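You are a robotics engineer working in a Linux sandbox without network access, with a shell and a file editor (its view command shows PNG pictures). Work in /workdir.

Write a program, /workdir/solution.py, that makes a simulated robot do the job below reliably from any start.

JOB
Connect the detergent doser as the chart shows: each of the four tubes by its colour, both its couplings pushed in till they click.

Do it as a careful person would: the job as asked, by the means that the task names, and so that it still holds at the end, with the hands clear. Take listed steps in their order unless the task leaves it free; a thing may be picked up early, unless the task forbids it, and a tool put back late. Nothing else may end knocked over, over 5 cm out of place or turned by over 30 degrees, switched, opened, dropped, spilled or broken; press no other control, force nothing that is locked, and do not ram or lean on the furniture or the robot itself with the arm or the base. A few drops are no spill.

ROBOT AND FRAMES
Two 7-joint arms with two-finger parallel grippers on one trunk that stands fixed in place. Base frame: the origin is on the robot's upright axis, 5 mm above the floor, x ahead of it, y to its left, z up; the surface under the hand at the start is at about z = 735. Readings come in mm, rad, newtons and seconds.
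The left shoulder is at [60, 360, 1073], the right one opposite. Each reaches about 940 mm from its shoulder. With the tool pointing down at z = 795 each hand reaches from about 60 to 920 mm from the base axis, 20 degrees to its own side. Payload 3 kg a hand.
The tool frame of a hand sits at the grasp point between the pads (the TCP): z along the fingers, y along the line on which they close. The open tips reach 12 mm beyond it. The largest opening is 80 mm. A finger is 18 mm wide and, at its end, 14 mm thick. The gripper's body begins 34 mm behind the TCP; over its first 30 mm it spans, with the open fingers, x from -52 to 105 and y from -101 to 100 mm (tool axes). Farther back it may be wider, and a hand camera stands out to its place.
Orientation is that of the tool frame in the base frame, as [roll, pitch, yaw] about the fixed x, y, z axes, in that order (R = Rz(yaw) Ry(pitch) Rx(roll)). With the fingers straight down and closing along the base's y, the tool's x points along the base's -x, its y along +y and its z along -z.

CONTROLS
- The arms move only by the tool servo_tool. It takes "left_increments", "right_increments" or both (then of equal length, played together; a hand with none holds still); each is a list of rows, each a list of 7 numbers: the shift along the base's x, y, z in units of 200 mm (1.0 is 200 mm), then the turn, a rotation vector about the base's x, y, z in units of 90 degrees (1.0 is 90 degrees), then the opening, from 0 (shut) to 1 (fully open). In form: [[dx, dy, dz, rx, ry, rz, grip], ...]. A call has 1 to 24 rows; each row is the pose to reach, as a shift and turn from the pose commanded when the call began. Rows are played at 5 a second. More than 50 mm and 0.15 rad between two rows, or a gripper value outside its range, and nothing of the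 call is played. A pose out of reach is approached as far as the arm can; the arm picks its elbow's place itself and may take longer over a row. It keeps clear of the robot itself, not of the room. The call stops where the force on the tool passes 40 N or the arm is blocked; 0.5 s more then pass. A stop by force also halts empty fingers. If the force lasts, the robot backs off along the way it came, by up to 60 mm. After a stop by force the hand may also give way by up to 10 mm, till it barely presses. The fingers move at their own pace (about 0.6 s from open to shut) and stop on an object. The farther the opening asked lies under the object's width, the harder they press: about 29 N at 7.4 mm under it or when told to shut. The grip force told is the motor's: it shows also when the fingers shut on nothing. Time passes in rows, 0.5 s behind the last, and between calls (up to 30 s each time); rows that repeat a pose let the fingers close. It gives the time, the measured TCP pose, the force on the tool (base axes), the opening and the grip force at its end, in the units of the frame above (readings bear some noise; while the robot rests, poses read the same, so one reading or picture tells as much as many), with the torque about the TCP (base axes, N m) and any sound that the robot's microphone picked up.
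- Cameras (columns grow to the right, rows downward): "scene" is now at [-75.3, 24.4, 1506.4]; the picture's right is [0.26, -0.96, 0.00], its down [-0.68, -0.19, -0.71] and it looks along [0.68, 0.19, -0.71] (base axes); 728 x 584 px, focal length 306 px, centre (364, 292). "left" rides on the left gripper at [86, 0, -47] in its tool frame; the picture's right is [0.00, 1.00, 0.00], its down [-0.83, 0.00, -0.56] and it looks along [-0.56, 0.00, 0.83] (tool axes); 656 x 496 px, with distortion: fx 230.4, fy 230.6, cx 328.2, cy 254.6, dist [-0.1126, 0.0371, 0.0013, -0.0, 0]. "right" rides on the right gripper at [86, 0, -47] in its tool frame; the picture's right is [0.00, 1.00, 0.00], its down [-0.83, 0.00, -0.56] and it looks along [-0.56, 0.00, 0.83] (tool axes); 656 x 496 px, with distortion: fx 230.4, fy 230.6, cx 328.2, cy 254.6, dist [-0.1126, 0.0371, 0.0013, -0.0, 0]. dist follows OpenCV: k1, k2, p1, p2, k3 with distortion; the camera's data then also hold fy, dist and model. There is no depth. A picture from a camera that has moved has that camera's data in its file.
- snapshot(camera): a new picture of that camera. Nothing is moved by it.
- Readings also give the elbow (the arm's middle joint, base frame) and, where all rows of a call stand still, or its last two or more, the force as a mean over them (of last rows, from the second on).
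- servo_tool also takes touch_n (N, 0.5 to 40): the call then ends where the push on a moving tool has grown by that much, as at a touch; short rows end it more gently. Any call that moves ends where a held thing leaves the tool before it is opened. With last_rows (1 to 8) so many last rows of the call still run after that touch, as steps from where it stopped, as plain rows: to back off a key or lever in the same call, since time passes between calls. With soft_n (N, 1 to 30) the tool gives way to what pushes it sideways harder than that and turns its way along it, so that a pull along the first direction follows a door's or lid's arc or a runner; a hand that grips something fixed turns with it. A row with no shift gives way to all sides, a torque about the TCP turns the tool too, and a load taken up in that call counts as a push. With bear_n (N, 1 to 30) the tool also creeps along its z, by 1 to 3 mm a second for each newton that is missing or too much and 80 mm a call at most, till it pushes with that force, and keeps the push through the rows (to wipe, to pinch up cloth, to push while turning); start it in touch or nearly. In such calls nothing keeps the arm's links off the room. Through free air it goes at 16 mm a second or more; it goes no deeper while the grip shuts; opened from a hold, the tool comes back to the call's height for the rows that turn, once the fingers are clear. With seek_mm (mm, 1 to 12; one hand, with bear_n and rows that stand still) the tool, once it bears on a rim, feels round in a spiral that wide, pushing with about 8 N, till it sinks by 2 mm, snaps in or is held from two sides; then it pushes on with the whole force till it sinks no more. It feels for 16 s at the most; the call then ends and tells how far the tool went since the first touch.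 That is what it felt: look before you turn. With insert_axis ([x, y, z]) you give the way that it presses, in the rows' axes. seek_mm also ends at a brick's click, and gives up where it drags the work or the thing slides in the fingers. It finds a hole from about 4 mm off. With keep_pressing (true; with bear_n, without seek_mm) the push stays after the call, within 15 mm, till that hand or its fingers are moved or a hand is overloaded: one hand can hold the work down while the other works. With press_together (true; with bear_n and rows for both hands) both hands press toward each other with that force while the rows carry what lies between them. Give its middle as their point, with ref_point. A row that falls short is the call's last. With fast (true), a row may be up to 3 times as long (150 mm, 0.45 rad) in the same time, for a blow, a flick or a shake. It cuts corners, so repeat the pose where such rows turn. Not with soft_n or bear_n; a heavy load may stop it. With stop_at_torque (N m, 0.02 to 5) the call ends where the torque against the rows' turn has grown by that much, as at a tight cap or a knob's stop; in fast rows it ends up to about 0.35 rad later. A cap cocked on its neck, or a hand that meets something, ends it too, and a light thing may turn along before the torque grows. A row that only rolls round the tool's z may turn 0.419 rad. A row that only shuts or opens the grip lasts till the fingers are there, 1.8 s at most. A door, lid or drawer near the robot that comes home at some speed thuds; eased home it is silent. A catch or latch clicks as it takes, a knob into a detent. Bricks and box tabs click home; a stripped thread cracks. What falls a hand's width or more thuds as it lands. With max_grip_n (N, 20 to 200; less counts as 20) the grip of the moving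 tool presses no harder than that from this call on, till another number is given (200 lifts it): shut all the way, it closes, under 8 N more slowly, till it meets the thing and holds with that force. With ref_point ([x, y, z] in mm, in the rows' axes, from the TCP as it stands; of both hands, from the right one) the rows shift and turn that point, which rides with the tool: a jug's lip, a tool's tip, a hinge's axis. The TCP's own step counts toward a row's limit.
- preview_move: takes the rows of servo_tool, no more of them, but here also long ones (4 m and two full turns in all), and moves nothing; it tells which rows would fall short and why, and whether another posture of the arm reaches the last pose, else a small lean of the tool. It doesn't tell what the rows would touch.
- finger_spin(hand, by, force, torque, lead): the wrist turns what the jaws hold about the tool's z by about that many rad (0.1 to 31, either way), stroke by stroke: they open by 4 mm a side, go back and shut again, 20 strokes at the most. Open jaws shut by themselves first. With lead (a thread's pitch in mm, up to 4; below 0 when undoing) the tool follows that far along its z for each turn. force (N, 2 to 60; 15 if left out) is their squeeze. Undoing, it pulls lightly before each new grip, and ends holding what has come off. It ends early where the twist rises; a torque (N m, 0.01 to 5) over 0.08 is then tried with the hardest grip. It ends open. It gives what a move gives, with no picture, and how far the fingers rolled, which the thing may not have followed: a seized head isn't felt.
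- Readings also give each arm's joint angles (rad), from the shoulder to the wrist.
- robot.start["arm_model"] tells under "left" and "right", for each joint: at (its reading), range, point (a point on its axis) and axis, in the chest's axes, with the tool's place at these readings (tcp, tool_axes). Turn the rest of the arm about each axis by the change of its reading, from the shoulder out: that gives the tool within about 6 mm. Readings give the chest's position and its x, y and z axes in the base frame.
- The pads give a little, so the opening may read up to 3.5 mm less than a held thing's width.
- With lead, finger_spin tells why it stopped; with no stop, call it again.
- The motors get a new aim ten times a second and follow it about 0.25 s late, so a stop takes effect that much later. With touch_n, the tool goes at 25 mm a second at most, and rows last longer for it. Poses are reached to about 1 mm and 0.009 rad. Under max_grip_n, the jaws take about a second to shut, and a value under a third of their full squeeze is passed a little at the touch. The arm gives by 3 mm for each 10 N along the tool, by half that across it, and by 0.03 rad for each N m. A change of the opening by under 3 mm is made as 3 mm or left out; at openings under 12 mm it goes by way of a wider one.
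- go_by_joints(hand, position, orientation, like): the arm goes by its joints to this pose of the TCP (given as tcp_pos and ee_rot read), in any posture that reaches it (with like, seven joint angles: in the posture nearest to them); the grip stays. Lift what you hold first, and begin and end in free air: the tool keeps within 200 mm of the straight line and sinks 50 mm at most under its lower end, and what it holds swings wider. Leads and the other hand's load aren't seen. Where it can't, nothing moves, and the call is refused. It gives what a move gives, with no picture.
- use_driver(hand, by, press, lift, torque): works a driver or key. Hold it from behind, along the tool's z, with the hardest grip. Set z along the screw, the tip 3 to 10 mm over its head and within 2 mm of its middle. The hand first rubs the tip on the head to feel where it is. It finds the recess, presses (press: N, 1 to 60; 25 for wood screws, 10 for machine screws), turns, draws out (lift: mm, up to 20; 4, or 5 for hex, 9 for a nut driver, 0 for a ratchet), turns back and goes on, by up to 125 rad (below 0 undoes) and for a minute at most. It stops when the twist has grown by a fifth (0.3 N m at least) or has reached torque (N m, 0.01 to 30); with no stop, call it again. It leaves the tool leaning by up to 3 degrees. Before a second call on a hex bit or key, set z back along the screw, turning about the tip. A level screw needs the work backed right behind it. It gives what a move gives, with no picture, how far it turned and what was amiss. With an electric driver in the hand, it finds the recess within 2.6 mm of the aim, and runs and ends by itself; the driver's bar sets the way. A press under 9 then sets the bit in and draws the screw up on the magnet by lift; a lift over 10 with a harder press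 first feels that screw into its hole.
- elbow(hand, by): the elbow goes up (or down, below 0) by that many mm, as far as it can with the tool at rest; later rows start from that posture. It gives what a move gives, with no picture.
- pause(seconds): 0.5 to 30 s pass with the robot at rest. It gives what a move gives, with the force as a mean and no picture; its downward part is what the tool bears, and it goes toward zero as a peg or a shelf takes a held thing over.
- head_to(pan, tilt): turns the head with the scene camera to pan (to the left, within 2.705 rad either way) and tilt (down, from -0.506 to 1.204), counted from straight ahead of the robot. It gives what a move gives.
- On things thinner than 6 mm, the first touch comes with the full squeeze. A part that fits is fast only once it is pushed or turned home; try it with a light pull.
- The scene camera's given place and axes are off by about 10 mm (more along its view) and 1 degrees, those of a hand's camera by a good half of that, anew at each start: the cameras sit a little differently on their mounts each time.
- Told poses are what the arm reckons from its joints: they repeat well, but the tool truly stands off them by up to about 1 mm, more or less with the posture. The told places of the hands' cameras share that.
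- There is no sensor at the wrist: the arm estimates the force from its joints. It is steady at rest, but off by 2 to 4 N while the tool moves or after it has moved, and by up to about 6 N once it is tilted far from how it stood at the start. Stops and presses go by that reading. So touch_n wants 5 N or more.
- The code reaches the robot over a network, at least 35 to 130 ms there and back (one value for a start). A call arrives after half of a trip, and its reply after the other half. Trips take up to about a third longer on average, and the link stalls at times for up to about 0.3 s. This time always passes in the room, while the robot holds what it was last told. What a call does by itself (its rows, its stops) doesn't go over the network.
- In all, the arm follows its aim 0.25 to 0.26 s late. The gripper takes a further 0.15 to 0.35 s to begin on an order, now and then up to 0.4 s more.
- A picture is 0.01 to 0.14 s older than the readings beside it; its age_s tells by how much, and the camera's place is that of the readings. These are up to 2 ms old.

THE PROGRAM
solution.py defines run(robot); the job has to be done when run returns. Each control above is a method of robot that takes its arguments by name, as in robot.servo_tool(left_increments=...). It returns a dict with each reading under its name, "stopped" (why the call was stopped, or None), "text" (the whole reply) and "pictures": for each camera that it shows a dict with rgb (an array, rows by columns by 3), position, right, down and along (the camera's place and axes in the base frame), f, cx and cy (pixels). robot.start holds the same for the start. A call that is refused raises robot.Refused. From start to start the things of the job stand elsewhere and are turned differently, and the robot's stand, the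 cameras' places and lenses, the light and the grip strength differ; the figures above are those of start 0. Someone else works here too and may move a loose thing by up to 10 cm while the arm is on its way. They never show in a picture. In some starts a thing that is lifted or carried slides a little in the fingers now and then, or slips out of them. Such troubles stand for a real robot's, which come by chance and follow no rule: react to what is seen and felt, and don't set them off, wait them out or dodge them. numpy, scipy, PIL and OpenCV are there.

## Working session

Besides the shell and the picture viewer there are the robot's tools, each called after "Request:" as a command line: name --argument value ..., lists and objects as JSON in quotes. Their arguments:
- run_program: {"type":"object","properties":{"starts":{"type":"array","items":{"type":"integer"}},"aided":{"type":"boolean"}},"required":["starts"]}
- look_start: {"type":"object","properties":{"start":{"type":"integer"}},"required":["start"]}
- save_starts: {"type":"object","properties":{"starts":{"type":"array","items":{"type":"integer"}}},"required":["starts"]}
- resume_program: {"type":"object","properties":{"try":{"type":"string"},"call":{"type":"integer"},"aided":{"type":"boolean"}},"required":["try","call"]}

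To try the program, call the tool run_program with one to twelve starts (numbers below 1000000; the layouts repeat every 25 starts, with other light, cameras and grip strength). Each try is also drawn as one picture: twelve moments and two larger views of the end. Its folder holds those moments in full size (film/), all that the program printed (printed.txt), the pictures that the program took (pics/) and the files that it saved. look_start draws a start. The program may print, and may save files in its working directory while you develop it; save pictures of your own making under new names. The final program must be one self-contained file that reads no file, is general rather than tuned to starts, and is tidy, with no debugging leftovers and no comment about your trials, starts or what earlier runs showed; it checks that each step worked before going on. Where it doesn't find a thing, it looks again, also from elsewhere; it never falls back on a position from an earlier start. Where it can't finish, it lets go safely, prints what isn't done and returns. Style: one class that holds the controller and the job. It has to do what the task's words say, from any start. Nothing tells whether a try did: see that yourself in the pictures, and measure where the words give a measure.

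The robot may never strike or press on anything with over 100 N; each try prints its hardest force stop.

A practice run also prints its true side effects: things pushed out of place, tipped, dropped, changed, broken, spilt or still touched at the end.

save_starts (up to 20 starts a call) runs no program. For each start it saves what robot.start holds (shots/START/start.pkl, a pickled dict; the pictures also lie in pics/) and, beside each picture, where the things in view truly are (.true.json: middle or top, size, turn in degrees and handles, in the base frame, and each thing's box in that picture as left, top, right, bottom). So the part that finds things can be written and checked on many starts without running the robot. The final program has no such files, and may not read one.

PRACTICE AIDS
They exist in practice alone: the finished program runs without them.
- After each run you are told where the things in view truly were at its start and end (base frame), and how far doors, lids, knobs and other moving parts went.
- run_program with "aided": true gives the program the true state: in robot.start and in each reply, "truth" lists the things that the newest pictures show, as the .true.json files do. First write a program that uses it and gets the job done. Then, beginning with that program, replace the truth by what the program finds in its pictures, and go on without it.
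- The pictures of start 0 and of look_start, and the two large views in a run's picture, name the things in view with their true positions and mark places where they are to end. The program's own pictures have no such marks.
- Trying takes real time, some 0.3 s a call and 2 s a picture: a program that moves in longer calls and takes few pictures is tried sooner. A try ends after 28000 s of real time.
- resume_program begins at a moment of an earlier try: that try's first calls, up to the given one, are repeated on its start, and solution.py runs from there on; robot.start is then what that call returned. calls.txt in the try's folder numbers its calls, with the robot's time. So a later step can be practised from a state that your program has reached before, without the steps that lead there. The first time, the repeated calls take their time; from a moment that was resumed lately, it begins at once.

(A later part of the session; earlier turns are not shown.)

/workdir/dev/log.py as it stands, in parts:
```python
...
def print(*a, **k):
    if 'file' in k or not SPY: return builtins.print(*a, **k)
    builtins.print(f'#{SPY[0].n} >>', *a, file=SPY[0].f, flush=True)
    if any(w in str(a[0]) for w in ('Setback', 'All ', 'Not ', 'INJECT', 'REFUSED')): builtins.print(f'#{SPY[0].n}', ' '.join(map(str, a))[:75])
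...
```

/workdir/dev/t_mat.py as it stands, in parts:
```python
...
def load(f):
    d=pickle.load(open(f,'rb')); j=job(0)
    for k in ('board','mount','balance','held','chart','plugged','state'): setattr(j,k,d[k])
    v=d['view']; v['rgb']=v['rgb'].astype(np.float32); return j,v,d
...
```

```bash
cd /workdir && cat src/c_vis.py; cat dev/inject.py; cat dev/log.py; cat dev/tr.sh dev/truth.py dev/pk.py dev/case.py
```

```text
    # ------------------------------------------------------------------ cameras

    @staticmethod
    def as_view(name, picture):
        told = pose(picture["position"])
        axes = np.transpose([picture["right"], picture["down"], picture["along"]])
        told[:3, :3] = Rotation.from_matrix(axes).as_matrix()
        return {"name": name, "rgb": np.asarray(picture["rgb"], np.float32), "told": told,
                "focal": np.array([picture["f"], picture.get("fy", picture["f"])]),
                "centre": np.array([picture["cx"], picture["cy"]]), "dist": picture.get("dist", np.zeros(5))}

    def look(self, name):
        return self.as_view(name, self.robot.snapshot(camera=name)["pictures"][name])

    def camera(self, view):
        return np.linalg.inv(self.board[view["name"]]) @ view["told"] @ self.mount[view["name"]]

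    def project(self, view, points, camera=None):
        local = transform(np.linalg.inv(self.camera(view) if camera is None else camera), points)
        depth = np.maximum(local[..., 2], 1)
        x, y = np.clip(local[..., 0] / depth, -4, 4), np.clip(local[..., 1] / depth, -4, 4)
        k1, k2, p1, p2, k3 = view["dist"]
        r2 = x * x + y * y
        gain = 1 + r2 * (k1 + r2 * (k2 + r2 * k3))
        bent = np.stack([x * gain + 2 * p1 * x * y + p2 * (r2 + 2 * x * x),
                         y * gain + p1 * (r2 + 2 * y * y) + 2 * p2 * x * y], -1)
        return bent * view["focal"] + view["centre"]

    def sample(self, view, image, grid, camera=None):
        """What an image shows at a two-dimensional grid of points; 0 outside the picture."""
        pixels = self.project(view, np.squeeze(grid), camera).astype(np.float32)
        return cv2.remap(np.asarray(image, np.float32), pixels[..., 0], pixels[..., 1], cv2.INTER_LINEAR)

    def mat_colour(self, view):
        grid = lattice(np.arange(BOARD_FRONT + 15, -10, 5), np.arange(BOARD_RIGHT + 15, BOARD_LEFT - 15, 5), [0])
        seen = self.sample(view, cv2.blur(view["rgb"], (5, 5)), grid).reshape(-1, 3)
        seen = seen[seen.min(1) > 0]
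        return np.median(seen, 0) if len(seen) > 50 else np.full(3, 50.0)

    def masks(self, view):
        """For each tube colour and for white, how much each pixel looks like it, from 0 to 1."""
        if "masks" not in view:
            image = cv2.GaussianBlur(view["rgb"], (0, 0), 0.7) * self.balance[view["name"]]
            hue, saturation, value = cv2.split(cv2.cvtColor(image.astype(np.float32), cv2.COLOR_RGB2HSV))
            mat = self.mat_colour(view).mean()
            view["masks"] = {"white": ramp(saturation, 0.28, 0.16) * ramp(value, 1.3 * mat, 2.1 * mat)}
            for colour, middle in HUES.items():
                spread, least = {"orange": (18, 0.55), "pink": (26, 0.28), "blue": (30, 0.36)}.get(colour, (50, 0.22))
                view["masks"][colour] = (ramp(np.abs(wrap(hue - middle)), spread, 0.6 * spread)
                                         * ramp(saturation, least - 0.07, least + 0.07)
                                         * ramp(saturation * value, 7, 15))
        return view["masks"]

    # ------------------------------------------------------------------ the board, its ports and its chart

    def find_mat(self, views):
        """The board's rough pose in the base frame, from the dark mat on the light bench, or None."""
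        cell, best = 5, (0.45, None)
        darkness = []
        for view in views:
            grey = cv2.medianBlur(view["rgb"].mean(2).astype(np.uint8), 5)
            darkness.append(np.where(grey < 0.58 * np.median(grey), 1.0, -1.0))
        xs, ys = np.arange(BOARD_FRONT - 30, -10, cell), np.arange(BOARD_RIGHT - 30, BOARD_LEFT + 30, cell)
        inside = np.outer(xs > BOARD_FRONT + 5, (ys > BOARD_RIGHT + 5) & (ys < BOARD_LEFT - 5))
        template = np.where(inside, 0.5 / inside.sum(), -0.5 / (~inside).sum()).astype(np.float32)
        grid = lattice(np.arange(200, 1100, cell), np.arange(-800, 900, cell), [0])
        for yaw in range(-30, 31):
            turned = pose((0, 0, NOMINAL_MAT_HEIGHT), yaw)
            votes = [self.sample(view, dark, transform(turned, grid), view["told"])
                     for view, dark in zip(views, darkness)]
            top = np.sum(votes, 0) / np.maximum(np.abs(votes).sum(0), 1)
            _, score, _, (column, row) = cv2.minMaxLoc(cv2.matchTemplate(top, template, cv2.TM_CCORR))
            if score > best[0]:
                best = score, turned @ pose(grid[row, column, 0] - [xs[0], ys[0], 0])
        return best[1]

    def locate_board(self):
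        board = self.find_mat([self.as_view(*item) for item in self.robot.start["pictures"].items()])
        for pan in (0.2, -0.3, 0.7):
            if board is None:
                self.state = self.robot.head_to(pan=pan, tilt=0.8)
                board = self.find_mat([self.look("scene")])
        if board is None:
            raise RuntimeError("the doser's board is not in sight")
        self.board = {hand: board for hand in HANDS}

    def ring_match(self, view, x, ys, zs):
        """How much an upright plane looks like a port's ring at evenly spaced ys and zs."""
        cell = ys[1] - ys[0]
        rim = np.arange(1, round(13 / cell) + 1) * cell
        padded = [np.r_[axis[0] - rim[::-1], axis, axis[-1] + rim] for axis in (ys, zs, [0])]
        image = self.sample(view, view["rgb"].max(2), lattice([x], padded[0], padded[1]))
        radius = np.hypot(*np.meshgrid(padded[2], padded[2]))
        ring = np.interp(radius, [4, 5, 5.9, 6.9, 9.7, 11.1], [0.1, 0.6, 0.6, 0.25, 0.25, 1])
        return cv2.matchTemplate(image, ring.astype(np.float32), cv2.TM_CCOEFF_NORMED)

    def search_ports(self, view):
        """Where the row of ports fits one picture best, near where it is believed to be."""
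        ys, zs = np.arange(-400.0, 400), np.arange(-60.0, 140)
        match = cv2.GaussianBlur(np.maximum(self.ring_match(view, 0, ys, zs), 0) ** 2, (0, 0), 1.5)
        eye = self.camera(view)[:3, 3]
        shifts = lattice(np.arange(-42, 43, 3), np.arange(-42, 43, 2), np.arange(-26, 27, 2)).reshape(-1, 1, 3)
        best = (-1, None)
        for yaw in np.arange(-4, 4.1, 1):
            ports = transform(pose(yaw=yaw), PORTS) + shifts
            hits = eye + (ports - eye) * (eye[0] / (eye[0] - ports[..., :1]))
            rows = np.clip(np.rint(hits[..., 1] - ys[0]), 0, len(ys) - 1).astype(int)
            columns = np.clip(np.rint(hits[..., 2] - zs[0]), 0, len(zs) - 1).astype(int)
            scores = match[rows, columns].sum(1)
            if scores.max() > best[0]:
                best = scores.max(), ports[scores.argmax()]
        return best[1]

    def find_ring(self, view, near):
        """The pixel at the middle of the port's ring that shows close to a point, or None."""
        pixel = self.project(view, near)
        if np.any(pixel < 25) or np.any(pixel > np.array(view["rgb"].shape[1::-1]) - 25):
            return None
        span = np.arange(-5, 5.1, 0.2)
        _, score, _, (column, row) = cv2.minMaxLoc(self.ring_match(view, near[0], near[1] + span, near[2] + span))
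        return self.project(view, near + [0, span[row], span[column]]) if score > 0.72 else None

    def adjust(self, hand, sightings):
        """Fits the camera's seat on the hand and the board's pose to (view, port, pixel) sightings."""
        def unpack(values):
            return pose(values[:3], *values[3:6]), self.board[hand] @ pose(values[6:9], values[9])

        def misses(values):
            mount, board = unpack(values)
            inverse = np.linalg.inv(board)
            return np.concatenate([self.project(view, PORTS[port], inverse @ view["told"] @ mount) - pixel
                                   for view, port, pixel in sightings] + [values[:3] / 15, values[3:6]])

        fit = least_squares(misses, np.zeros(10), loss="soft_l1", x_scale="jac")
        self.mount[hand], self.board[hand] = unpack(fit.x)
        return np.median(np.linalg.norm(fit.fun[:-6].reshape(-1, 2), axis=1))

    def calibrate(self, hand):
        """Looks at the ports from several sides until the camera and the board agree. Returns the views."""
        middle = 80 if hand == "left" else -130
        stands = [(-200, 0, 220, 0, 10, 0), (-110, 50, 150, -35, 10, 0), (-60, 0, 105, 0, 20, -20),
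                  (-90, 0, 90, 0, -5, 0), (-60, 20, 105, 0, 30, 20), (-110, -50, 140, 40, 15, 0),
                  (-130, -40, 220, 0, 35, 0), (-140, 40, 130, -15, 20, 10), (-140, -60, 130, 15, 10, -10)]
        views, sightings = [], []
        for x, y, z, yaw, tilt, roll in stands:
            if not self.take_turn(hand, [tool_pose((x, middle + y, z), yaw, tilt, roll)]):
                continue
            view = self.look(hand)
            found = [(view, port, self.find_ring(view, near)) for port, near in enumerate(self.search_ports(view))]
            found = [sighting for sighting in found if sighting[2] is not None]
            if len(found) < 4:
                continue
            views.append(view)
            sightings += found
            miss = self.adjust(hand, sightings)
            if len(views) >= 7 and miss < 1:
                break
        if len(views) < 4 or miss > 1.5:
            raise RuntimeError(f"the {hand} camera does not find the ports")
        mat = np.mean([self.mat_colour(view) for view in views], 0)
        self.balance[hand] = mat.mean() / mat
        return views

    def read_chart(self, views):
        """The colour of each port: the chart draws one coloured plug for each, in the ports' order."""
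        slope = np.radians(CHART_SLOPE)
        ys, ups = np.arange(125, -305, -1.0), np.arange(-24, 25, 2.0)
        grid = np.array([[(CHART_ROW[0] + up * np.sin(slope), y, CHART_ROW[1] + up * np.cos(slope))
                          for y in ys] for up in ups])
        readings = []
        for view in views:
            strips = {colour: self.sample(view, self.masks(view)[colour], grid) > 0.5 for colour in HUES}
            for row in range(len(ups)):
                marks = []
                for colour, strip in strips.items():
                    edges = np.flatnonzero(np.diff(np.r_[0, strip[row], 0])).reshape(-1, 2)
                    marks += [(first, colour) for first, last in edges if 7 <= last - first <= 22]
                reading = tuple(colour for _, colour in sorted(marks))
                if sorted(reading) == sorted(2 * list(HUES)):
                    readings.append(reading)
        return max(readings, key=readings.count) if readings else None

    # ------------------------------------------------------------------ couplings

    @staticmethod
    def coupling_parts():
        """Outline points of a coupling's convex parts: nose, body, tail and the first bit of tube."""
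        turns = np.arange(12) * np.pi / 6

        def rings(*sections):
            return np.array([(x, radius * np.cos(a), radius * np.sin(a)) for x, radius in sections for a in turns])

        half = np.array([BODY_HALF_LENGTH, BODY_HALF_WIDTH, BODY_HALF_WIDTH])
        insets = [(0, 2.5, 2.5), (2.5, 0, 2.5), (2.5, 2.5, 0), (0.7, 0.7, 2.5), (0.7, 2.5, 0.7), (2.5, 0.7, 0.7)]
        body = np.vstack([lattice(*[(-1, 1)] * 3).reshape(-1, 3) * (half - inset) for inset in insets])
        tip, end = half[0] + NOSE_LENGTH, -half[0] - TAIL_LENGTH
        return [rings((half[0], 4.2), (tip - 2, 4.2), (tip, 3)), body, rings((-half[0], 5.5), (end, 3.7)),
                rings((end, TUBE_RADIUS), (end - 10, TUBE_RADIUS))]

    def fit_coupling(self, view, colour, place, guesses, steps):
        """Lays a coupling's outline over a picture. place(values) is its pose, searched from the best
        of the guesses. Returns the score, the values and the matching shares of its coloured and white parts."""
        parts, zoom = self.coupling_parts(), 3
        points, splits = np.vstack(parts), np.cumsum([len(part) for part in parts])[:-1]
        camera = self.camera(view)
        around = self.project(view, np.vstack([transform(place(guess), points) for guess in guesses]))
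        size = np.array(view["rgb"].shape[1::-1])
        low = np.clip(around.min(0) - 25, 0, size - 2).astype(int)
        high = np.clip(around.max(0) + 25, low + 2, size).astype(int)
        coloured, white = (cv2.resize(self.masks(view)[name][low[1]:high[1], low[0]:high[0]], None, fx=zoom, fy=zoom)
                           for name in (colour, "white"))

        def draw(values):
            frame = place(values)
            pixels = (self.project(view, transform(frame, points), camera) - low + 0.5) * zoom - 0.5
            outlines = np.split(np.rint(16 * pixels).astype(np.int32), splits)
            eye = transform(np.linalg.inv(frame), camera[:3, 3])[0]
            labels = np.zeros(white.shape, np.uint8)
            for index in np.argsort([-np.abs(np.clip(eye, part[:, 0].min(), part[:, 0].max()) - eye) for part in parts]):
                cv2.fillConvexPoly(labels, cv2.convexHull(outlines[index]), int(1 + index % 2), shift=4)
            regions = [cv2.compare(labels, label, cv2.CMP_EQ) for label in (2, 1)]
            return (np.array([cv2.mean(mask, region)[0] for mask, region in zip((coloured, white), regions)]),
                    np.array([cv2.countNonZero(region) for region in regions]))

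        def score(values):
            shares, areas = draw(values)
            return (shares - [0.5, 0.4]) @ areas

        values = np.array(max(guesses, key=score), float)
        best = score(values)
        moves = [np.array(move) * steps for move in itertools.product((0, -1, 1), repeat=len(steps))
                 if 1 <= np.count_nonzero(move) <= 2]
        for scale in (1, 0.5, 0.25, 0.12):
            for _ in range(8):
                scores = [score(values + scale * move) for move in moves]
                if max(scores) <= best:
                    break
                values, best = values + scale * moves[int(np.argmax(scores))], max(scores)
        return best, values, draw(values)[0]

    @staticmethod
    def floor(x, y):
        return 0 if x > BOARD_FRONT and BOARD_RIGHT < y < BOARD_LEFT else -BOARD_THICKNESS

    def lying(self, values):
        x, y, yaw = values
        return pose((x, y, self.floor(x, y) + BODY_HALF_WIDTH), yaw)

    def loose_couplings(self, view, colour):
        """Poses of the couplings of one colour that lie in a picture."""
        xs, ys = np.arange(-420.0, 85), np.arange(-720.0, 420)
        grid = np.squeeze(lattice(xs, ys, [BODY_HALF_WIDTH]))
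        top = self.sample(view, self.masks(view)[colour], grid) > 0.5
        eye = self.camera(view)[:3, 3]
        top &= np.linalg.norm(grid[..., :2] - eye[:2], axis=-1) < 1.2 * eye[2]
        for low, high in FIXTURES:
            top &= ~np.all((grid > low - 1) & (grid < high + [500, 1, 1]), -1)
        for port in self.entered:
            body = self.seat(port)[:3, 3]
            top &= np.linalg.norm(grid - eye - (body - eye) * (eye[2] - BODY_HALF_WIDTH) / (eye[2] - body[2]), axis=-1) > 22
        top = cv2.morphologyEx(top.astype(np.uint8), cv2.MORPH_CLOSE, np.ones((7, 7), np.uint8))
        thickness = cv2.distanceTransform(top, cv2.DIST_L2, 5)
        _, _, sizes, middles = cv2.connectedComponentsWithStats((thickness > 6.5).astype(np.uint8))
        found = []
        for size, (column, row) in zip(sizes[1:, cv2.CC_STAT_AREA], middles[1:]):
            if not 20 < size < 1500:
                continue
            guesses = [(xs[0] + row, ys[0] + column, yaw) for yaw in range(-180, 180, 10)]
            one_way = self.fit_coupling(view, colour, self.lying, guesses, (2, 2, 6))
            other_way = self.fit_coupling(view, colour, self.lying, [one_way[1] + (0, 0, 180)], (2, 2, 6))
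            _, values, (body, white) = max(one_way, other_way, key=lambda fit: fit[0])
            if body > 0.65 and white > 0.35:
                found.append((body + white, self.lying(values)))
        return [frame for _, frame in sorted(found, key=lambda item: -item[0])[:2]]

    def tail_rise(self, view, colour, frame):
        """How far above its believed place a held coupling's back face shows, or None if it does not show."""
        cell, best = 0.25, (0.35, None)
        y, z = np.meshgrid(*[np.arange(-10, 10.1, cell)] * 2, indexing="ij")
        outline = np.hypot(*np.maximum(np.abs([y, z]) - (BODY_HALF_WIDTH - 2.5), 0)) < 2.5
        template = (outline & (np.hypot(y, z) > 5.5)).astype(np.float32)[:, 6:-6]
        ys, zs = np.arange(-13, 13.1, cell), np.arange(-24.5, 18.6, cell)
        for ahead in range(-12, 13):
            grid = transform(frame, lattice([ahead - BODY_HALF_LENGTH], ys, zs))
            image = self.sample(view, self.masks(view)[colour], grid)
            _, score, _, (column, _) = cv2.minMaxLoc(cv2.matchTemplate(image, template, cv2.TM_CCOEFF_NORMED))
            if score > best[0]:
                best = score, zs[column + template.shape[1] // 2] if abs(ahead) <= 10 else None
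        return best[1]

    def shows_coupling(self, view, port):
        """Whether a coupling of the port's colour sticks out of it, with its white tail behind."""
        def share(name, xs, z):
            grid = transform(self.seat(port), lattice(xs, [-2, 0, 2], [z]))
            return self.sample(view, self.masks(view)[name], grid).mean(1)

        return (share(self.chart[port], np.arange(-12, 4), BODY_HALF_WIDTH).mean() > 0.5
                and share("white", np.arange(-32, -17), 4).max() > 0.4)


# ---- fault injection (development only)
class Faulty(DoserJob):
    def __init__(s, robot):
        super().__init__(robot); s.rng = np.random.default_rng(int(robot.start['pictures']['left']['rgb'].sum()) % 100000); s.done = set(); s.port = None
    def bring(s, port):
        s.port = port; s.fault = None
        if port not in s.done:
            s.done.add(port); s.fault = s.rng.choice(FAULTS)
        return super().bring(port)
    def draw_aside(s, port):
        s.fault = None; return super().draw_aside(port)
    def drop(s, hand):
        print('  INJECT drop at', s.in_hand(hand)[:3, 3], round(heading(s.in_hand(hand))))
        s.set_fingers(hand, 26); s.move(hand, [pose((0, 0, 16)) @ s.tcp(hand)]); s.set_fingers(hand, 0)
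    def carry(s, hand, frames):
        if s.fault == 'drop':
            s.fault = None; fs = subdivide([s.in_hand(hand)] + frames, 10, 0.1)
            super().carry(hand, fs[:s.rng.integers(max(4, len(fs) // 3), len(fs) + 1)]); s.drop(hand)
        super().carry(hand, frames)
        if s.fault == 'askew':
            s.fault = None; raise RuntimeError('INJECT askew')
    def push_home(s, hand, port):
        if s.fault == 'half':
            s.fault = None; print('  INJECT half'); s.move(hand, [s.tcp(hand)]); return False
        return super().push_home(hand, port)
    def allow_for_tail(s, hand, rise):
        super().allow_for_tail(hand, rise)
        if s.fault == 'miss':
            s.fault = None; a = s.rng.uniform(0, 7); d = 3.5 * np.array([0, np.cos(a), np.sin(a)]); print('  INJECT miss', d); s.held[hand] = pose(d) @ s.held[hand]
FAULTS = ['drop', 'drop', 'drop', 'drop', 'half', 'half', None]
def run(robot):
    make(robot, Faulty).run()


import pickle, time
np.set_printoptions(suppress=True, precision=1, linewidth=200)
class Spy:
    def __init__(s, robot):
        s._r = robot; s.start = robot.start; s.Refused = robot.Refused; s.n = 0; s.job = None; s.f = open('trace.txt', 'w'); s.t = time.process_time()
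    def __getattr__(s, name):
        def call(**kw):
            s.n += 1
            try: r = getattr(s._r, name)(**kw)
            except s.Refused as e:
                print(f'#{s.n} REFUSED', name, e); s.n -= 1; raise
            j = s.job
            if name == 'snapshot':
                c = kw['camera']; v = j.as_view(c, r['pictures'][c]); v['rgb'] = v['rgb'].astype(np.uint8)
                import sys
                tag = sys._getframe(2).f_code.co_name
                pickle.dump(dict(view=v, truth=r.get('truth'), board=j.board, mount=j.mount, balance=j.balance, held=j.held, chart=j.chart, plugged=j.plugged,
                                 state={k: x for k, x in j.state.items() if k not in ('pictures', 'truth')}), open(f'v{s.n:03d}_{c}_{tag}.pkl', 'wb'))
                s.truth = r.get('truth'); print(f'#{s.n} snap {c} {tag}', file=s.f, flush=True)
            elif 'left_tcp_pos' in r:
                h = kw.get('hand') or ('left' if 'left_increments' in kw else 'right')
                B = np.linalg.inv(j.board[h]); q = np.array(r[h+'_joint angles'])
                ex = {k: v for k, v in r.items() if not k.startswith(('left_', 'right_', 'left joints', 'right joints', 'chest', 'head', 'truth', 'pict', 'text', 'time')) and v}
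                opt = {k: v for k, v in kw.items() if k in ('touch_n', 'bear_n', 'seek_mm', 'soft_n')}
                line = f"#{s.n} t{r['time_s']} {name[:5]} {h[0]} p{transform(B, r[h+'_tcp_pos'])} F{B[:3,:3]@r[h+'_force']} gap {r[h+'_finger_gap']}/{r[h+'_gripper_force']} q{q.round(2).tolist()} {opt or ''} {ex or ''}"
                if 'like' in kw: line += f" dq {np.abs(q-kw['like']).max():.2f}"
                print(line, file=s.f, flush=True)
            return r
        return call
import builtins
SPY = []
def print(*a, **k):
    if 'file' in k or not SPY: return builtins.print(*a, **k)
    builtins.print(f'#{SPY[0].n} >>', *a, file=SPY[0].f, flush=True)
    if any(w in str(a[0]) for w in ('Setback', 'All ', 'Not ', 'INJECT', 'REFUSED')): builtins.print(f'#{SPY[0].n}', ' '.join(map(str, a))[:75])
def make(robot, cls=None):
    spy = Spy(robot); SPY.append(spy); spy.job = (cls or DoserJob)(spy); return spy.job
def run(robot):
    make(robot).run()
#!/bin/bash
# tr.sh run from to [q]
awk -v a=$2 -v b=$3 '{n=substr($1,2)+0} n>=a&&n<=b' /workdir/runs/$1/trace.txt | { [ -z "$4" ] && sed 's/ q\[[^]]*\]//' || cat; } | sed "s/the commanded pose[^'\"]*//; s/(the readings are from after the stop)//; s/the force on the tool //; s/'stopped': .stopped//; s/ hand)/)/; s/'hardest press[^N]*N',\? \?//; s/'stops so far': [0-9]*,\? \?//; s/  */ /g" | cut -c1-250
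exec(open('dev/t_mat.py').read().split("if __name__")[0])
import glob
run=sys.argv[1]; names=sys.argv[2].split(','); last={}
fs=sorted(glob.glob(f'runs/{run}/v*.pkl')); B=pickle.load(open(fs[-1],'rb'))['board']['left']
i=int(run.split('start')[1])%25
if i<12: print('board error',{h:(np.linalg.inv(true_board(i))@b)[:3,3] for h,b in pickle.load(open(fs[-1],'rb'))['board'].items()})
for f in fs:
    d=pickle.load(open(f,'rb'))
    for n in names:
        c=[transform(np.linalg.inv(B),t['centre']).round().astype(int).tolist()+([round(t['yaw']+90-heading(B))] if 'coupl' not in n else [t['tilt']]) for t in d['truth'] or [] if n in t['name']]
        if c and c!=last.get(n): print(f.split('/')[-1],n,c); last[n]=c
# pk.py out cols scale pkl... : montage of saved views
import sys,pickle,cv2,numpy as np
out,n,s=sys.argv[1],int(sys.argv[2]),float(sys.argv[3]); ims=[]
for f in sys.argv[4:]:
    im=pickle.load(open(f,'rb'))['view']['rgb'][::-1,::-1,::-1]; im=cv2.resize(np.clip(im*1.3,0,255).astype(np.uint8),None,fx=s,fy=s,interpolation=cv2.INTER_CUBIC)
    cv2.putText(im,f[5:],(3,15),0,.5,(0,255,255)); ims.append(im)
ims+=[0*ims[0]]*(-len(ims)%n); cv2.imwrite(out,np.vstack([np.hstack(ims[k:k+n]) for k in range(0,len(ims),n)]))
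# case.py devfile pkl extra...: builds solution.py with the job's state from a saved view
import sys,pickle,os
d=pickle.load(open(sys.argv[2],'rb')); b=pickle.dumps({k:v for k,v in d.items() if k not in ('view','truth','state')})
os.system('dev/build.sh '+sys.argv[1]); open('solution.py','a').write(f"\nCASE=({b!r},{sys.argv[3] if len(sys.argv)>3 else ''})\n")
```

```bash
cd /workdir && ls runs | tail -30; ls runs/012_start58; cat runs/012_start58/printed.txt | head -60
```

```text
009_start7
009_start8
010_start25
010_start26
010_start27
010_start28
010_start29
010_start30
010_start31
010_start32
010_start33
010_start34
010_start35
010_start36
011_start50
011_start51
011_start52
011_start53
011_start54
011_start55
011_start56
011_start57
012_start58
012_start59
012_start60
012_start61
012_start75
012_start76
012_start77
012_start82
calls.txt
film
film.png
pics
printed.txt
solution.py
trace.txt
v003_right_calibrate.pkl
v005_right_calibrate.pkl
v007_right_calibrate.pkl
v010_right_calibrate.pkl
v013_right_calibrate.pkl
v015_right_calibrate.pkl
v018_right_calibrate.pkl
v020_right_calibrate.pkl
v024_left_calibrate.pkl
v026_left_calibrate.pkl
v028_left_calibrate.pkl
v030_left_calibrate.pkl
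v033_left_calibrate.pkl
v035_left_calibrate.pkl
v037_left_calibrate.pkl
v040_left_survey.pkl
v043_left_confirm.pkl
v047_left_bring.pkl
v050_left_bring.pkl
v059_left_survey.pkl
v073_left_survey.pkl
v075_left_survey.pkl
v077_left_survey.pkl
v079_left_survey.pkl
v083_right_survey.pkl
v085_right_survey.pkl
v087_right_survey.pkl
v089_right_survey.pkl
v092_left_survey.pkl
v094_left_survey.pkl
v099_right_survey.pkl
v101_right_survey.pkl
v106_left_confirm.pkl
v111_left_bring.pkl
v114_left_bring.pkl
v123_left_survey.pkl
v128_right_confirm.pkl
v140_right_survey.pkl
v146_right_survey.pkl
v151_left_confirm.pkl
v155_left_bring.pkl
v165_left_survey.pkl
v167_left_confirm.pkl
v171_left_bring.pkl
v174_left_bring.pkl
v183_left_survey.pkl
v189_left_survey.pkl
v192_left_confirm.pkl
v196_left_bring.pkl
v206_left_survey.pkl
v212_left_survey.pkl
v215_left_confirm.pkl
v219_left_bring.pkl
v222_left_bring.pkl
v232_left_survey.pkl
v234_left_survey.pkl
v236_left_survey.pkl
v240_right_survey.pkl
v242_right_survey.pkl
v244_right_survey.pkl
v246_right_survey.pkl
v250_left_survey.pkl
v252_left_survey.pkl
v256_right_survey.pkl
v258_right_survey.pkl
v260_right_survey.pkl
v264_left_survey.pkl
v266_left_survey.pkl
v270_right_survey.pkl
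v272_right_survey.pkl
v274_right_survey.pkl
v276_right_survey.pkl
v280_left_survey.pkl
v282_left_survey.pkl
v286_right_survey.pkl
v288_right_survey.pkl
v290_right_survey.pkl
v294_left_survey.pkl
v296_left_survey.pkl
v300_right_survey.pkl
v302_right_survey.pkl
v304_right_survey.pkl
v306_right_survey.pkl
v310_left_survey.pkl
v312_left_survey.pkl
v316_right_survey.pkl
v318_right_survey.pkl
v320_right_survey.pkl
v324_left_survey.pkl
v326_left_survey.pkl
v330_right_survey.pkl
v332_right_survey.pkl
v334_right_survey.pkl
v336_right_survey.pkl
v340_left_survey.pkl
v342_left_survey.pkl
v346_right_survey.pkl
v348_right_survey.pkl
v350_right_survey.pkl
v354_left_survey.pkl
v356_left_survey.pkl
v360_right_survey.pkl
v362_right_survey.pkl
v364_right_survey.pkl
v366_right_survey.pkl
v370_left_survey.pkl
v372_left_survey.pkl
v376_right_survey.pkl
v378_right_survey.pkl
v380_right_survey.pkl
v384_left_survey.pkl
v386_left_survey.pkl
v390_right_survey.pkl
v392_right_survey.pkl
v394_right_survey.pkl
v396_right_survey.pkl
v400_left_survey.pkl
v402_left_survey.pkl
v406_right_survey.pkl
v408_right_survey.pkl
v410_right_survey.pkl
v413_right_confirm.pkl
v417_right_bring.pkl
v420_right_bring.pkl
v429_right_survey.pkl
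v431_right_confirm.pkl
v435_right_bring.pkl
v438_right_bring.pkl
v448_right_survey.pkl
v451_right_confirm.pkl
v455_right_bring.pkl
v464_right_survey.pkl
v466_right_confirm.pkl
v470_right_bring.pkl
v473_right_bring.pkl
v482_right_survey.pkl
v484_right_confirm.pkl
v488_right_bring.pkl
v497_right_survey.pkl
v499_right_confirm.pkl
v503_right_bring.pkl
v506_right_bring.pkl
v515_right_survey.pkl
v517_right_survey.pkl
v521_left_survey.pkl
v523_left_survey.pkl
v525_left_survey.pkl
v527_left_survey.pkl
v531_right_survey.pkl
v533_right_survey.pkl
v535_right_survey.pkl
v537_right_survey.pkl
v541_left_survey.pkl
v543_left_survey.pkl
v547_right_survey.pkl
v549_right_survey.pkl
v551_right_survey.pkl
v555_left_survey.pkl
v557_left_survey.pkl
v561_right_survey.pkl
v563_right_survey.pkl
v565_right_survey.pkl
v567_right_survey.pkl
v571_left_survey.pkl
v573_left_survey.pkl
v577_right_survey.pkl
v579_right_survey.pkl
v581_right_survey.pkl
v585_left_survey.pkl
v587_left_survey.pkl
v591_right_survey.pkl
v593_right_survey.pkl
v595_right_survey.pkl
v597_right_survey.pkl
v601_left_survey.pkl
v603_left_survey.pkl
v607_right_survey.pkl
v609_right_survey.pkl
v611_right_survey.pkl
v615_left_survey.pkl
v617_left_survey.pkl
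v621_right_survey.pkl
v623_right_survey.pkl
v625_right_survey.pkl
v627_right_survey.pkl
v631_left_survey.pkl
v633_left_survey.pkl
v637_right_survey.pkl
v639_right_survey.pkl
v641_right_survey.pkl
v645_left_survey.pkl
v647_left_survey.pkl
v651_right_survey.pkl
v653_right_survey.pkl
v655_right_survey.pkl
v657_right_survey.pkl
v661_left_survey.pkl
v663_left_survey.pkl
v667_right_survey.pkl
v669_right_survey.pkl
v671_right_survey.pkl
v675_left_survey.pkl
v677_left_survey.pkl
v681_right_survey.pkl
v683_right_survey.pkl
v685_right_survey.pkl
v687_right_survey.pkl
v691_left_survey.pkl
v693_left_survey.pkl
v697_right_survey.pkl
v699_right_survey.pkl
v701_right_survey.pkl
v703_right_survey.pkl
v707_left_survey.pkl
v709_left_survey.pkl
v711_left_survey.pkl
v713_left_survey.pkl
v717_right_survey.pkl
v719_right_survey.pkl
v721_right_survey.pkl
v723_right_survey.pkl
v727_left_survey.pkl
v729_left_survey.pkl
v733_right_survey.pkl
v735_right_survey.pkl
v737_right_survey.pkl
v741_left_survey.pkl
v743_left_survey.pkl
v747_right_survey.pkl
v749_right_survey.pkl
v751_right_survey.pkl
v753_right_survey.pkl
v757_left_survey.pkl
v759_left_survey.pkl
v763_right_survey.pkl
v765_right_survey.pkl
v767_right_survey.pkl
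v771_left_survey.pkl
v773_left_survey.pkl
v777_right_survey.pkl
v779_right_survey.pkl
v781_right_survey.pkl
v783_right_survey.pkl
v787_left_survey.pkl
v789_left_survey.pkl
v793_right_survey.pkl
v795_right_survey.pkl
v797_right_survey.pkl
v801_left_survey.pkl
v803_left_survey.pkl
v807_right_survey.pkl
v809_right_survey.pkl
v811_right_survey.pkl
v813_right_survey.pkl
v817_left_survey.pkl
v819_left_survey.pkl
v823_right_survey.pkl
v825_right_survey.pkl
v827_right_survey.pkl
v831_left_survey.pkl
v833_left_survey.pkl
v837_right_survey.pkl
v839_right_survey.pkl
v841_right_survey.pkl
v843_right_survey.pkl
v847_left_survey.pkl
v849_left_survey.pkl
v853_right_survey.pkl
v855_right_survey.pkl
v857_right_survey.pkl
v861_left_survey.pkl
v863_left_survey.pkl
v867_right_survey.pkl
v869_right_survey.pkl
v871_right_survey.pkl
v873_right_survey.pkl
v877_left_survey.pkl
v879_left_survey.pkl
v883_right_survey.pkl
v885_right_survey.pkl
v887_right_survey.pkl
v889_right_survey.pkl
v893_left_survey.pkl
#51   INJECT half
#55 Setback: DETERGENT did not click
#67 Setback: the fingers shut to 0.0 mm, which is not a coupling's width
#157   INJECT drop at [ -86.7 -202.9   58. ] -56
#160 Setback: the coupling slipped out of the fingers
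#197   INJECT drop at [-96.7 141.2  57.9] 11
#200 Setback: the coupling slipped out of the fingers
#258 Setback: no loose blue coupling is in sight
#288 Setback: no loose blue coupling is in sight
#318 Setback: no loose blue coupling is in sight
#348 Setback: no loose blue coupling is in sight
#378 Setback: no loose blue coupling is in sight
#408 Setback: no loose blue coupling is in sight
#456   INJECT drop at [-181.6  108.5   58.8] 34
#459 Setback: the coupling slipped out of the fingers
#489   INJECT drop at [-164.7 -232.5   58.3] -28
#492 Setback: the coupling slipped out of the fingers
#549 Setback: no loose blue coupling is in sight
#579 Setback: no loose blue coupling is in sight
#609 Setback: no loose blue coupling is in sight
#639 Setback: no loose blue coupling is in sight
#669 Setback: no loose blue coupling is in sight
#699 Setback: no loose blue coupling is in sight
#735 Setback: no loose blue coupling is in sight
#765 Setback: no loose blue coupling is in sight
#795 Setback: no loose blue coupling is in sight
#825 Setback: no loose blue coupling is in sight
#855 Setback: no loose blue coupling is in sight
#885 Setback: no loose blue coupling is in sight
#894 Not connected: PUMP 1 IN.
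```

```bash
cd /workdir && dev/tr.sh 012_start58 48 75; python3 dev/truth.py 012_start58 blue | head -8; ls runs/012_start61/v0[4-9]* runs/012_start77/v0[4-9]*; python3 dev/pk.py /tmp/a.png 3 0.9 runs/012_start58/v059* runs/012_start58/v073* runs/012_start58/v232* runs/012_start61/v058* runs/012_start61/v072* runs/012_start77/v05[89]*
```

```text
#48 t71.2 servo l p[-112.2 232.1 65.5] F[-1.1 0.6 -1.4] gap 15.2/39.1 {'touch_n': 15} 
#49 t75.2 servo l p[-46.7 261.5 50.2] F[-0.6 0.9 -1.1] gap 15.2/39.0 {'touch_n': 15} 
#50 snap left bring
#50 >> back face -1.0 0.0
#51 t77.8 servo l p[-28.8 261.9 50.3] F[-6. -0.4 0.7] gap 15.2/39.1 {'touch_n': 14} 
#51 >> INJECT half
#52 t78.6 servo l p[-28.8 261.9 50.3] F[-1.6 -0.7 0.4] gap 15.2/38.5 
#53 t80.2 servo l p[-28.8 261.9 50.3] F[-1. -0.1 0.5] gap 26.2/0.1 
#54 t82.0 servo l p[-32.2 262.3 78.3] F[-0.2 -1. -0.9] gap 26.2/0.1 {'touch_n': 15} 
#55 t84.2 servo l p[-75.2 220.3 115.1] F[-0.9 -0.9 -0.1] gap 26.2/0.1 
#55 >> Setback: DETERGENT did not click
#56 t86.2 go_by l p[-78.1 168.5 160.6] F[-1.4 -0.1 -0.9] gap 26.2/0.0 dq 0.06
#57 t87.8 go_by l p[-116. 205.6 217.1] F[-1. -0.4 -1.4] gap 26.2/0.0 dq 0.03
#58 t90.2 go_by l p[-95. 190.5 199.7] F[-1.6 -1.1 -1.7] gap 26.2/0.1 dq 0.02
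#59 snap left survey
#60 t92.9 go_by l p[-74.9 219.9 114.9] F[ 0.5 0.2 -2.2] gap 26.2/0.1 dq 0.03
#61 t96.5 servo l p[-28.5 262.8 76.7] F[ 0.4 0.8 -0.7] gap 30.1/0.0 {'touch_n': 15} 
#62 t98.9 servo l p[-28.6 263.1 46.6] F[-0.8 0.8 1.4] gap 30.4/0.6 {'touch_n': 9} 
#63 t100.6 servo l p[-28.8 263.1 46.6] F[-1.6 1.4 0.7] gap 0.0/28.5 
#63 >> gap 0.0 0.4984553839312298
#64 t102.4 servo l p[-28.8 263.1 46.6] F[-0.8 1.4 0.4] gap 29.9/0.0 
#65 t103.2 servo l p[-28.8 263.3 51.5] F[-1.5 0.5 -0.8] gap 29.9/0.1 
#66 t104.8 servo l p[-28.8 263.1 51.4] F[-1.5 0.5 -0.6] gap 0.0/30.1 
#66 >> gap 0.0 4.5
#67 t106.6 servo l p[-28.8 263.2 51.3] F[-1.5 0.5 -0.7] gap 29.9/0.0 
#67 >> Setback: the fingers shut to 0.0 mm, which is not a coupling's width
#68 t107.9 servo l p[-28.8 263.2 51.3] F[-1.4 0.5 -0.7] gap 29.9/0.0 
#69 t109.6 servo l p[-32.1 263.3 79.1] F[-1.8 0.4 -0.2] gap 29.9/0.1 {'touch_n': 15} 
#70 t111.8 servo l p[-74.9 219.8 115. ] F[ 1. 1.5 -1.7] gap 29.9/0.0 
#71 t114.0 go_by l p[-114.6 205.8 217.8] F[-1.2 -0.8 -0.2] gap 29.9/0.0 dq 0.06
#72 t115.9 go_by l p[-94.9 189.5 199.5] F[ 0.4 -1.3 0. ] gap 29.9/0.2 dq 0.01
#73 snap left survey
#74 t117.1 go_by l p[-94.9 170.2 199.5] F[-0.4 -1.2 0.6] gap 29.9/0.1 dq 0.03
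#75 snap left survey
board error {'left': array([-0.9, -0.2,  0.4]), 'right': array([-0.8, -0.3,  0.2])}
runs/012_start61/v041_left_confirm.pkl
runs/012_start61/v046_left_bring.pkl
runs/012_start61/v049_left_bring.pkl
runs/012_start61/v057_left_survey.pkl
runs/012_start61/v072_left_survey.pkl
runs/012_start61/v074_left_survey.pkl
runs/012_start61/v076_left_survey.pkl
runs/012_start61/v080_right_survey.pkl
runs/012_start61/v082_right_survey.pkl
runs/012_start61/v086_left_survey.pkl
runs/012_start61/v088_left_survey.pkl
runs/012_start61/v090_left_survey.pkl
runs/012_start61/v094_right_survey.pkl
runs/012_start61/v098_left_survey.pkl
runs/012_start77/v040_left_confirm.pkl
runs/012_start77/v044_left_bring.pkl
runs/012_start77/v047_left_bring.pkl
runs/012_start77/v056_left_survey.pkl
runs/012_start77/v072_left_survey.pkl
runs/012_start77/v074_left_survey.pkl
runs/012_start77/v076_left_survey.pkl
runs/012_start77/v078_left_survey.pkl
runs/012_start77/v082_right_survey.pkl
runs/012_start77/v085_left_survey.pkl
runs/012_start77/v087_left_survey.pkl
runs/012_start77/v089_left_survey.pkl
runs/012_start77/v092_right_survey.pkl
runs/012_start77/v095_left_survey.pkl
runs/012_start77/v097_left_survey.pklTraceback (most recent call last):
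  File "/workdir/dev/truth.py", line 10, in <module>
    c=[transform(np.linalg.inv(B),t['centre']).round().astype(int).tolist()+([round(t['yaw']+90-heading(B))] if 'coupl' not in n else [t['tilt']]) for t in d['truth'] or [] if n in t['name']]
                                                                                    ~^^^^^^^
KeyError: 'yaw'
Traceback (most recent call last):
  File "/workdir/dev/pk.py", line 5, in <module>
    im=pickle.load(open(f,'rb'))['view']['rgb'][::-1,::-1,::-1]; im=cv2.resize(np.clip(im*1.3,0,255).astype(np.uint8),None,fx=s,fy=s,interpolation=cv2.INTER_CUBIC)
                   ~~~~^^^^^^^^
FileNotFoundError: [Errno 2] No such file or directory: 'runs/012_start61/v058*'
```

View /tmp/a.png

```text
The path /tmp/a.png does not exist. Please provide a valid path.
```

```bash
cd /workdir && python3 - <<'E'
import pickle
d=pickle.load(open('runs/012_start58/v059_left_survey.pkl','rb'))
for t in d['truth']: print({k:v for k,v in t.items() if k not in('box',)})
E
python3 dev/pk.py /tmp/a.png 3 0.9 runs/012_start58/v059* runs/012_start58/v073* runs/012_start58/v232* runs/012_start61/v057* runs/012_start61/v072* runs/012_start77/v056*
```

```text
{'name': 'green tube', 'centre': [491.0, 55.0, 756.0], 'corners': [[484.0, 240.0, 760.0], [498.0, -129.0, 760.0], [498.0, -129.0, 760.0], [484.0, 240.0, 760.0]], 'top_z': 760.0}
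{'name': 'green coupling', 'centre': [483.0, 268.0, 760.0], 'size': [16.0, 16.0, 41.0], 'yaw': 92.0, 'tilt': 90, 'foot_top_z': [752.0, 768.0]}
{'name': 'green coupling', 'centre': [499.0, -157.0, 760.0], 'size': [16.0, 16.0, 41.0], 'yaw': 115.0, 'tilt': 90, 'foot_top_z': [752.0, 768.0]}
{'name': 'blue tube', 'centre': [546.0, 238.0, 767.0], 'corners': [[511.0, 62.0, 760.0], [511.0, 62.0, 760.0], [642.0, 369.0, 795.0], [608.0, 362.0, 790.0]], 'top_z': 795.0}
{'name': 'blue coupling', 'centre': [670.0, 371.0, 795.0], 'size': [16.0, 16.0, 41.0], 'yaw': 98.0, 'tilt': 89, 'foot_top_z': [784.0, 806.0]}
{'name': 'blue coupling', 'centre': [511.0, 34.0, 760.0], 'size': [16.0, 16.0, 41.0], 'yaw': 32.0, 'tilt': 90, 'foot_top_z': [752.0, 768.0]}
{'name': 'orange tube', 'centre': [585.0, 59.0, 756.0], 'corners': [[578.0, 244.0, 760.0], [592.0, -126.0, 760.0], [592.0, -126.0, 760.0], [578.0, 244.0, 760.0]], 'top_z': 760.0}
{'name': 'orange coupling', 'centre': [577.0, 271.0, 760.0], 'size': [16.0, 16.0, 41.0], 'yaw': 25.0, 'tilt': 90, 'foot_top_z': [752.0, 768.0]}
{'name': 'orange coupling', 'centre': [593.0, -153.0, 760.0], 'size': [16.0, 16.0, 41.0], 'yaw': 158.0, 'tilt': 90, 'foot_top_z': [752.0, 768.0]}
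{'name': 'pink tube', 'centre': [630.0, 121.0, 756.0], 'corners': [[623.0, 306.0, 760.0], [637.0, -64.0, 760.0], [637.0, -64.0, 760.0], [623.0, 306.0, 760.0]], 'top_z': 760.0}
{'name': 'pink coupling', 'centre': [622.0, 333.0, 760.0], 'size': [16.0, 16.0, 41.0], 'yaw': 26.0, 'tilt': 90, 'foot_top_z': [752.0, 768.0]}
{'name': 'pink coupling', 'centre': [638.0, -92.0, 760.0], 'size': [16.0, 16.0, 41.0], 'yaw': 156.0, 'tilt': 90, 'foot_top_z': [752.0, 768.0]}
{'name': 'softener canister', 'centre': [730.0, 275.0, 823.0], 'size': [80.0, 85.0, 142.0], 'yaw': -88.0, 'tilt': 0, 'foot_top_z': [752.0, 894.0]}
{'name': 'detergent canister', 'centre': [727.0, 374.0, 823.0], 'size': [80.0, 85.0, 142.0], 'yaw': -88.0, 'tilt': 0, 'foot_top_z': [752.0, 894.0]}
{'name': 'dosing pump', 'centre': [736.0, 110.0, 807.0], 'size': [190.0, 85.0, 109.0], 'yaw': -88.0, 'tilt': 0, 'foot_top_z': [752.0, 861.0]}
{'name': 'doser work board', 'centre': [724.0, 124.0, 773.0], 'size': [680.0, 540.0, 59.0], 'yaw': -88.0, 'tilt': 0, 'foot_top_z': [743.0, 802.0]}
```

View /tmp/a.png

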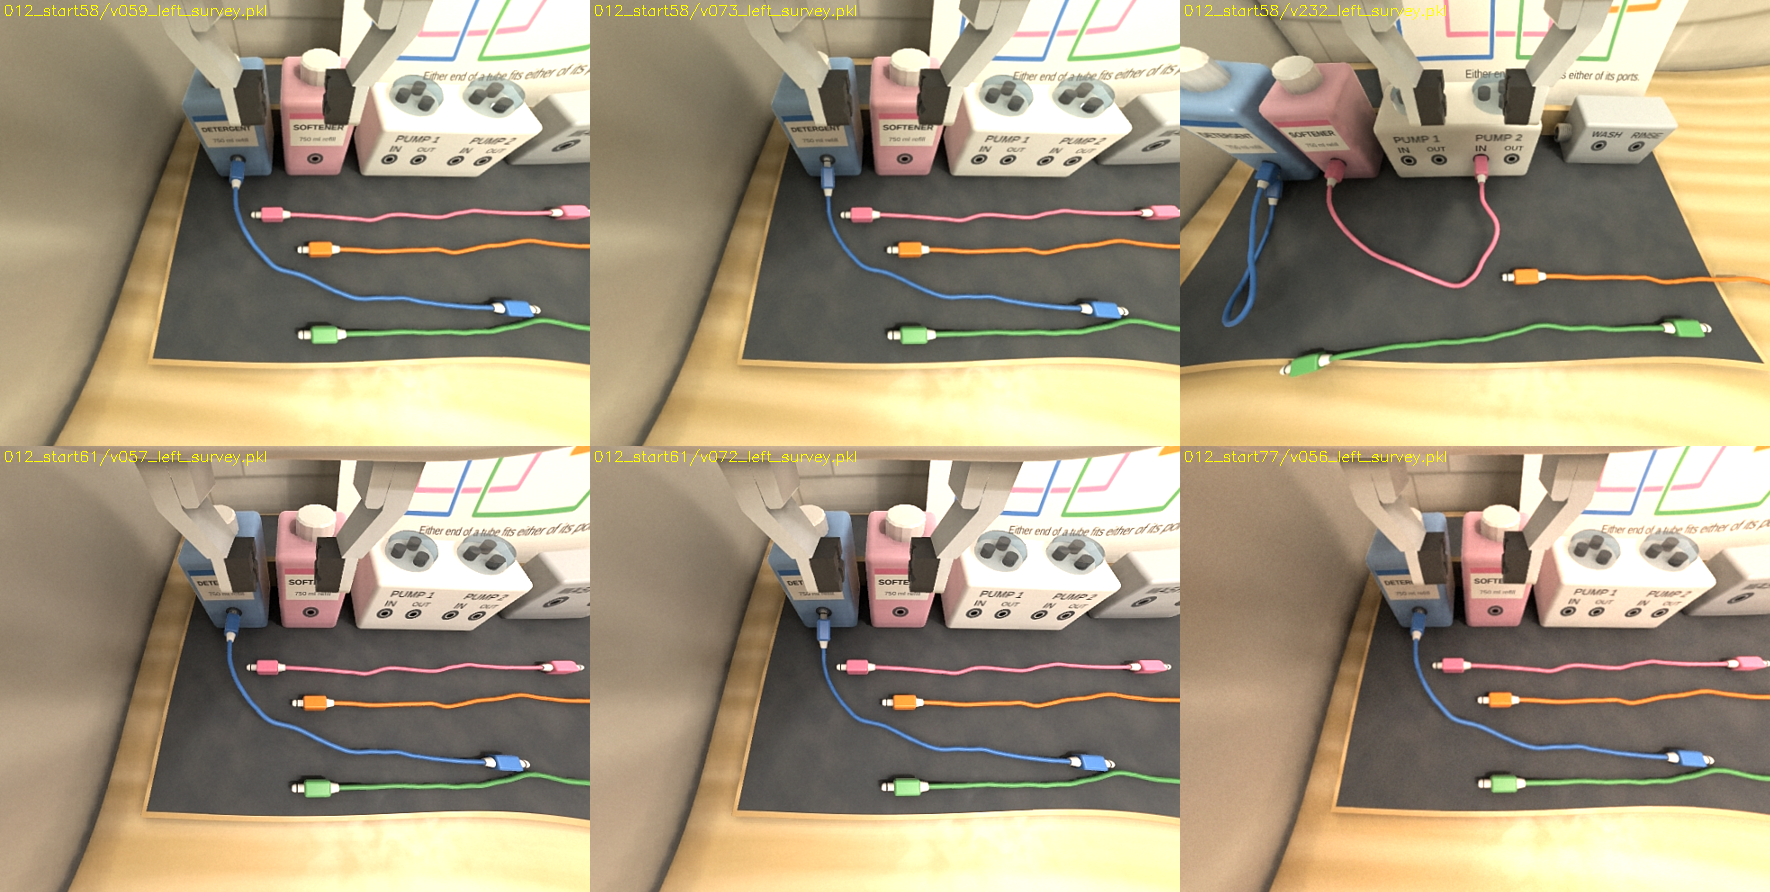

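```bash
cd /workdir && cat runs/012_start60/printed.txt | head -40; ls runs/012_start60/v3[6-9]* runs/012_start60/v4[0-2]*; grep -n "40 N\|passed\|blocked" runs/012_start82/trace.txt | cut -c1-400; cat runs/012_start82/printed.txt
```

```text
#48   INJECT drop at [-146.   213.2   58.4] 62
#51 Setback: the coupling slipped out of the fingers
#111   INJECT drop at [-75.8 -75.3  55.7] 0
#114 Setback: the coupling slipped out of the fingers
#146   INJECT half
#150 Setback: SOFTENER did not click
#200   INJECT half
#204 Setback: PUMP 2 OUT did not click
#277   INJECT half
#281 Setback: RINSE did not click
#317   INJECT drop at [-128.2   76.1   57.3] 0
#320 Setback: the coupling slipped out of the fingers
#334 Setback: the green coupling sits askew in the fingers
#367   INJECT drop at [-170.4 -229.2   58.3] -34
#370 Setback: the coupling slipped out of the fingers
#436 Setback: no loose green coupling is in sight
#474 Setback: no loose green coupling is in sight
#512 Setback: no loose green coupling is in sight
#550 Setback: no loose green coupling is in sight
#588 Setback: no loose green coupling is in sight
#626 Setback: no loose green coupling is in sight
#670 Setback: no loose green coupling is in sight
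#708 Setback: no loose green coupling is in sight
#746 Setback: no loose green coupling is in sight
#784 Setback: no loose green coupling is in sight
#822 Setback: no loose green coupling is in sight
#860 Setback: no loose green coupling is in sight
#867 Not connected: WASH.
runs/012_start60/v361_left_confirm.pkl
runs/012_start60/v366_left_bring.pkl
runs/012_start60/v376_left_survey.pkl
runs/012_start60/v378_left_confirm.pkl
runs/012_start60/v382_left_bring.pkl
runs/012_start60/v385_left_bring.pkl
runs/012_start60/v394_left_survey.pkl
runs/012_start60/v396_left_survey.pkl
runs/012_start60/v398_left_survey.pkl
runs/012_start60/v400_left_survey.pkl
runs/012_start60/v402_left_survey.pkl
runs/012_start60/v404_left_survey.pkl
runs/012_start60/v409_right_survey.pkl
runs/012_start60/v413_left_survey.pkl
runs/012_start60/v415_left_survey.pkl
runs/012_start60/v417_left_survey.pkl
runs/012_start60/v420_right_survey.pkl
runs/012_start60/v424_left_survey.pkl
runs/012_start60/v426_left_survey.pkl
340:#300 t568.8 servo r p[-13.4  27.   46.1] F[-0.8  2.1 -1.5] gap 15.6/35.7 q[1.02, 1.13, -0.34, 1.16, 0.15, 0.61, 0.62]  {'stopped': 'stopped in row 5 (right hand): the force on the tool passed its limit at 46 N (the readings are from after the stop); the commanded pose is now the measured one', 'heard': 'snap', 'stops so far': '1, the hardest at 46 N', 'stopped in row 5 (right hand)': 'the forc
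#46   INJECT drop at [-130.6  216.7   58.2] 28
#49 Setback: the coupling slipped out of the fingers
#110   INJECT drop at [ -86.4 -221.9   57.9] -72
#113 Setback: the coupling slipped out of the fingers
#159   INJECT drop at [-119.4  126.9   58.1] 84
#162 Setback: the coupling slipped out of the fingers
#200   INJECT drop at [-39.5  66.9  41.4] 0
#203 Setback: the coupling slipped out of the fingers
#275   INJECT drop at [-154.3  100.1   57.5] 17
#278 Setback: the coupling slipped out of the fingers
#315   INJECT drop at [ -89.3 -204.3   56.2] 0
#318 Setback: the coupling slipped out of the fingers
#350 All eight couplings clicked in as the chart shows.
```

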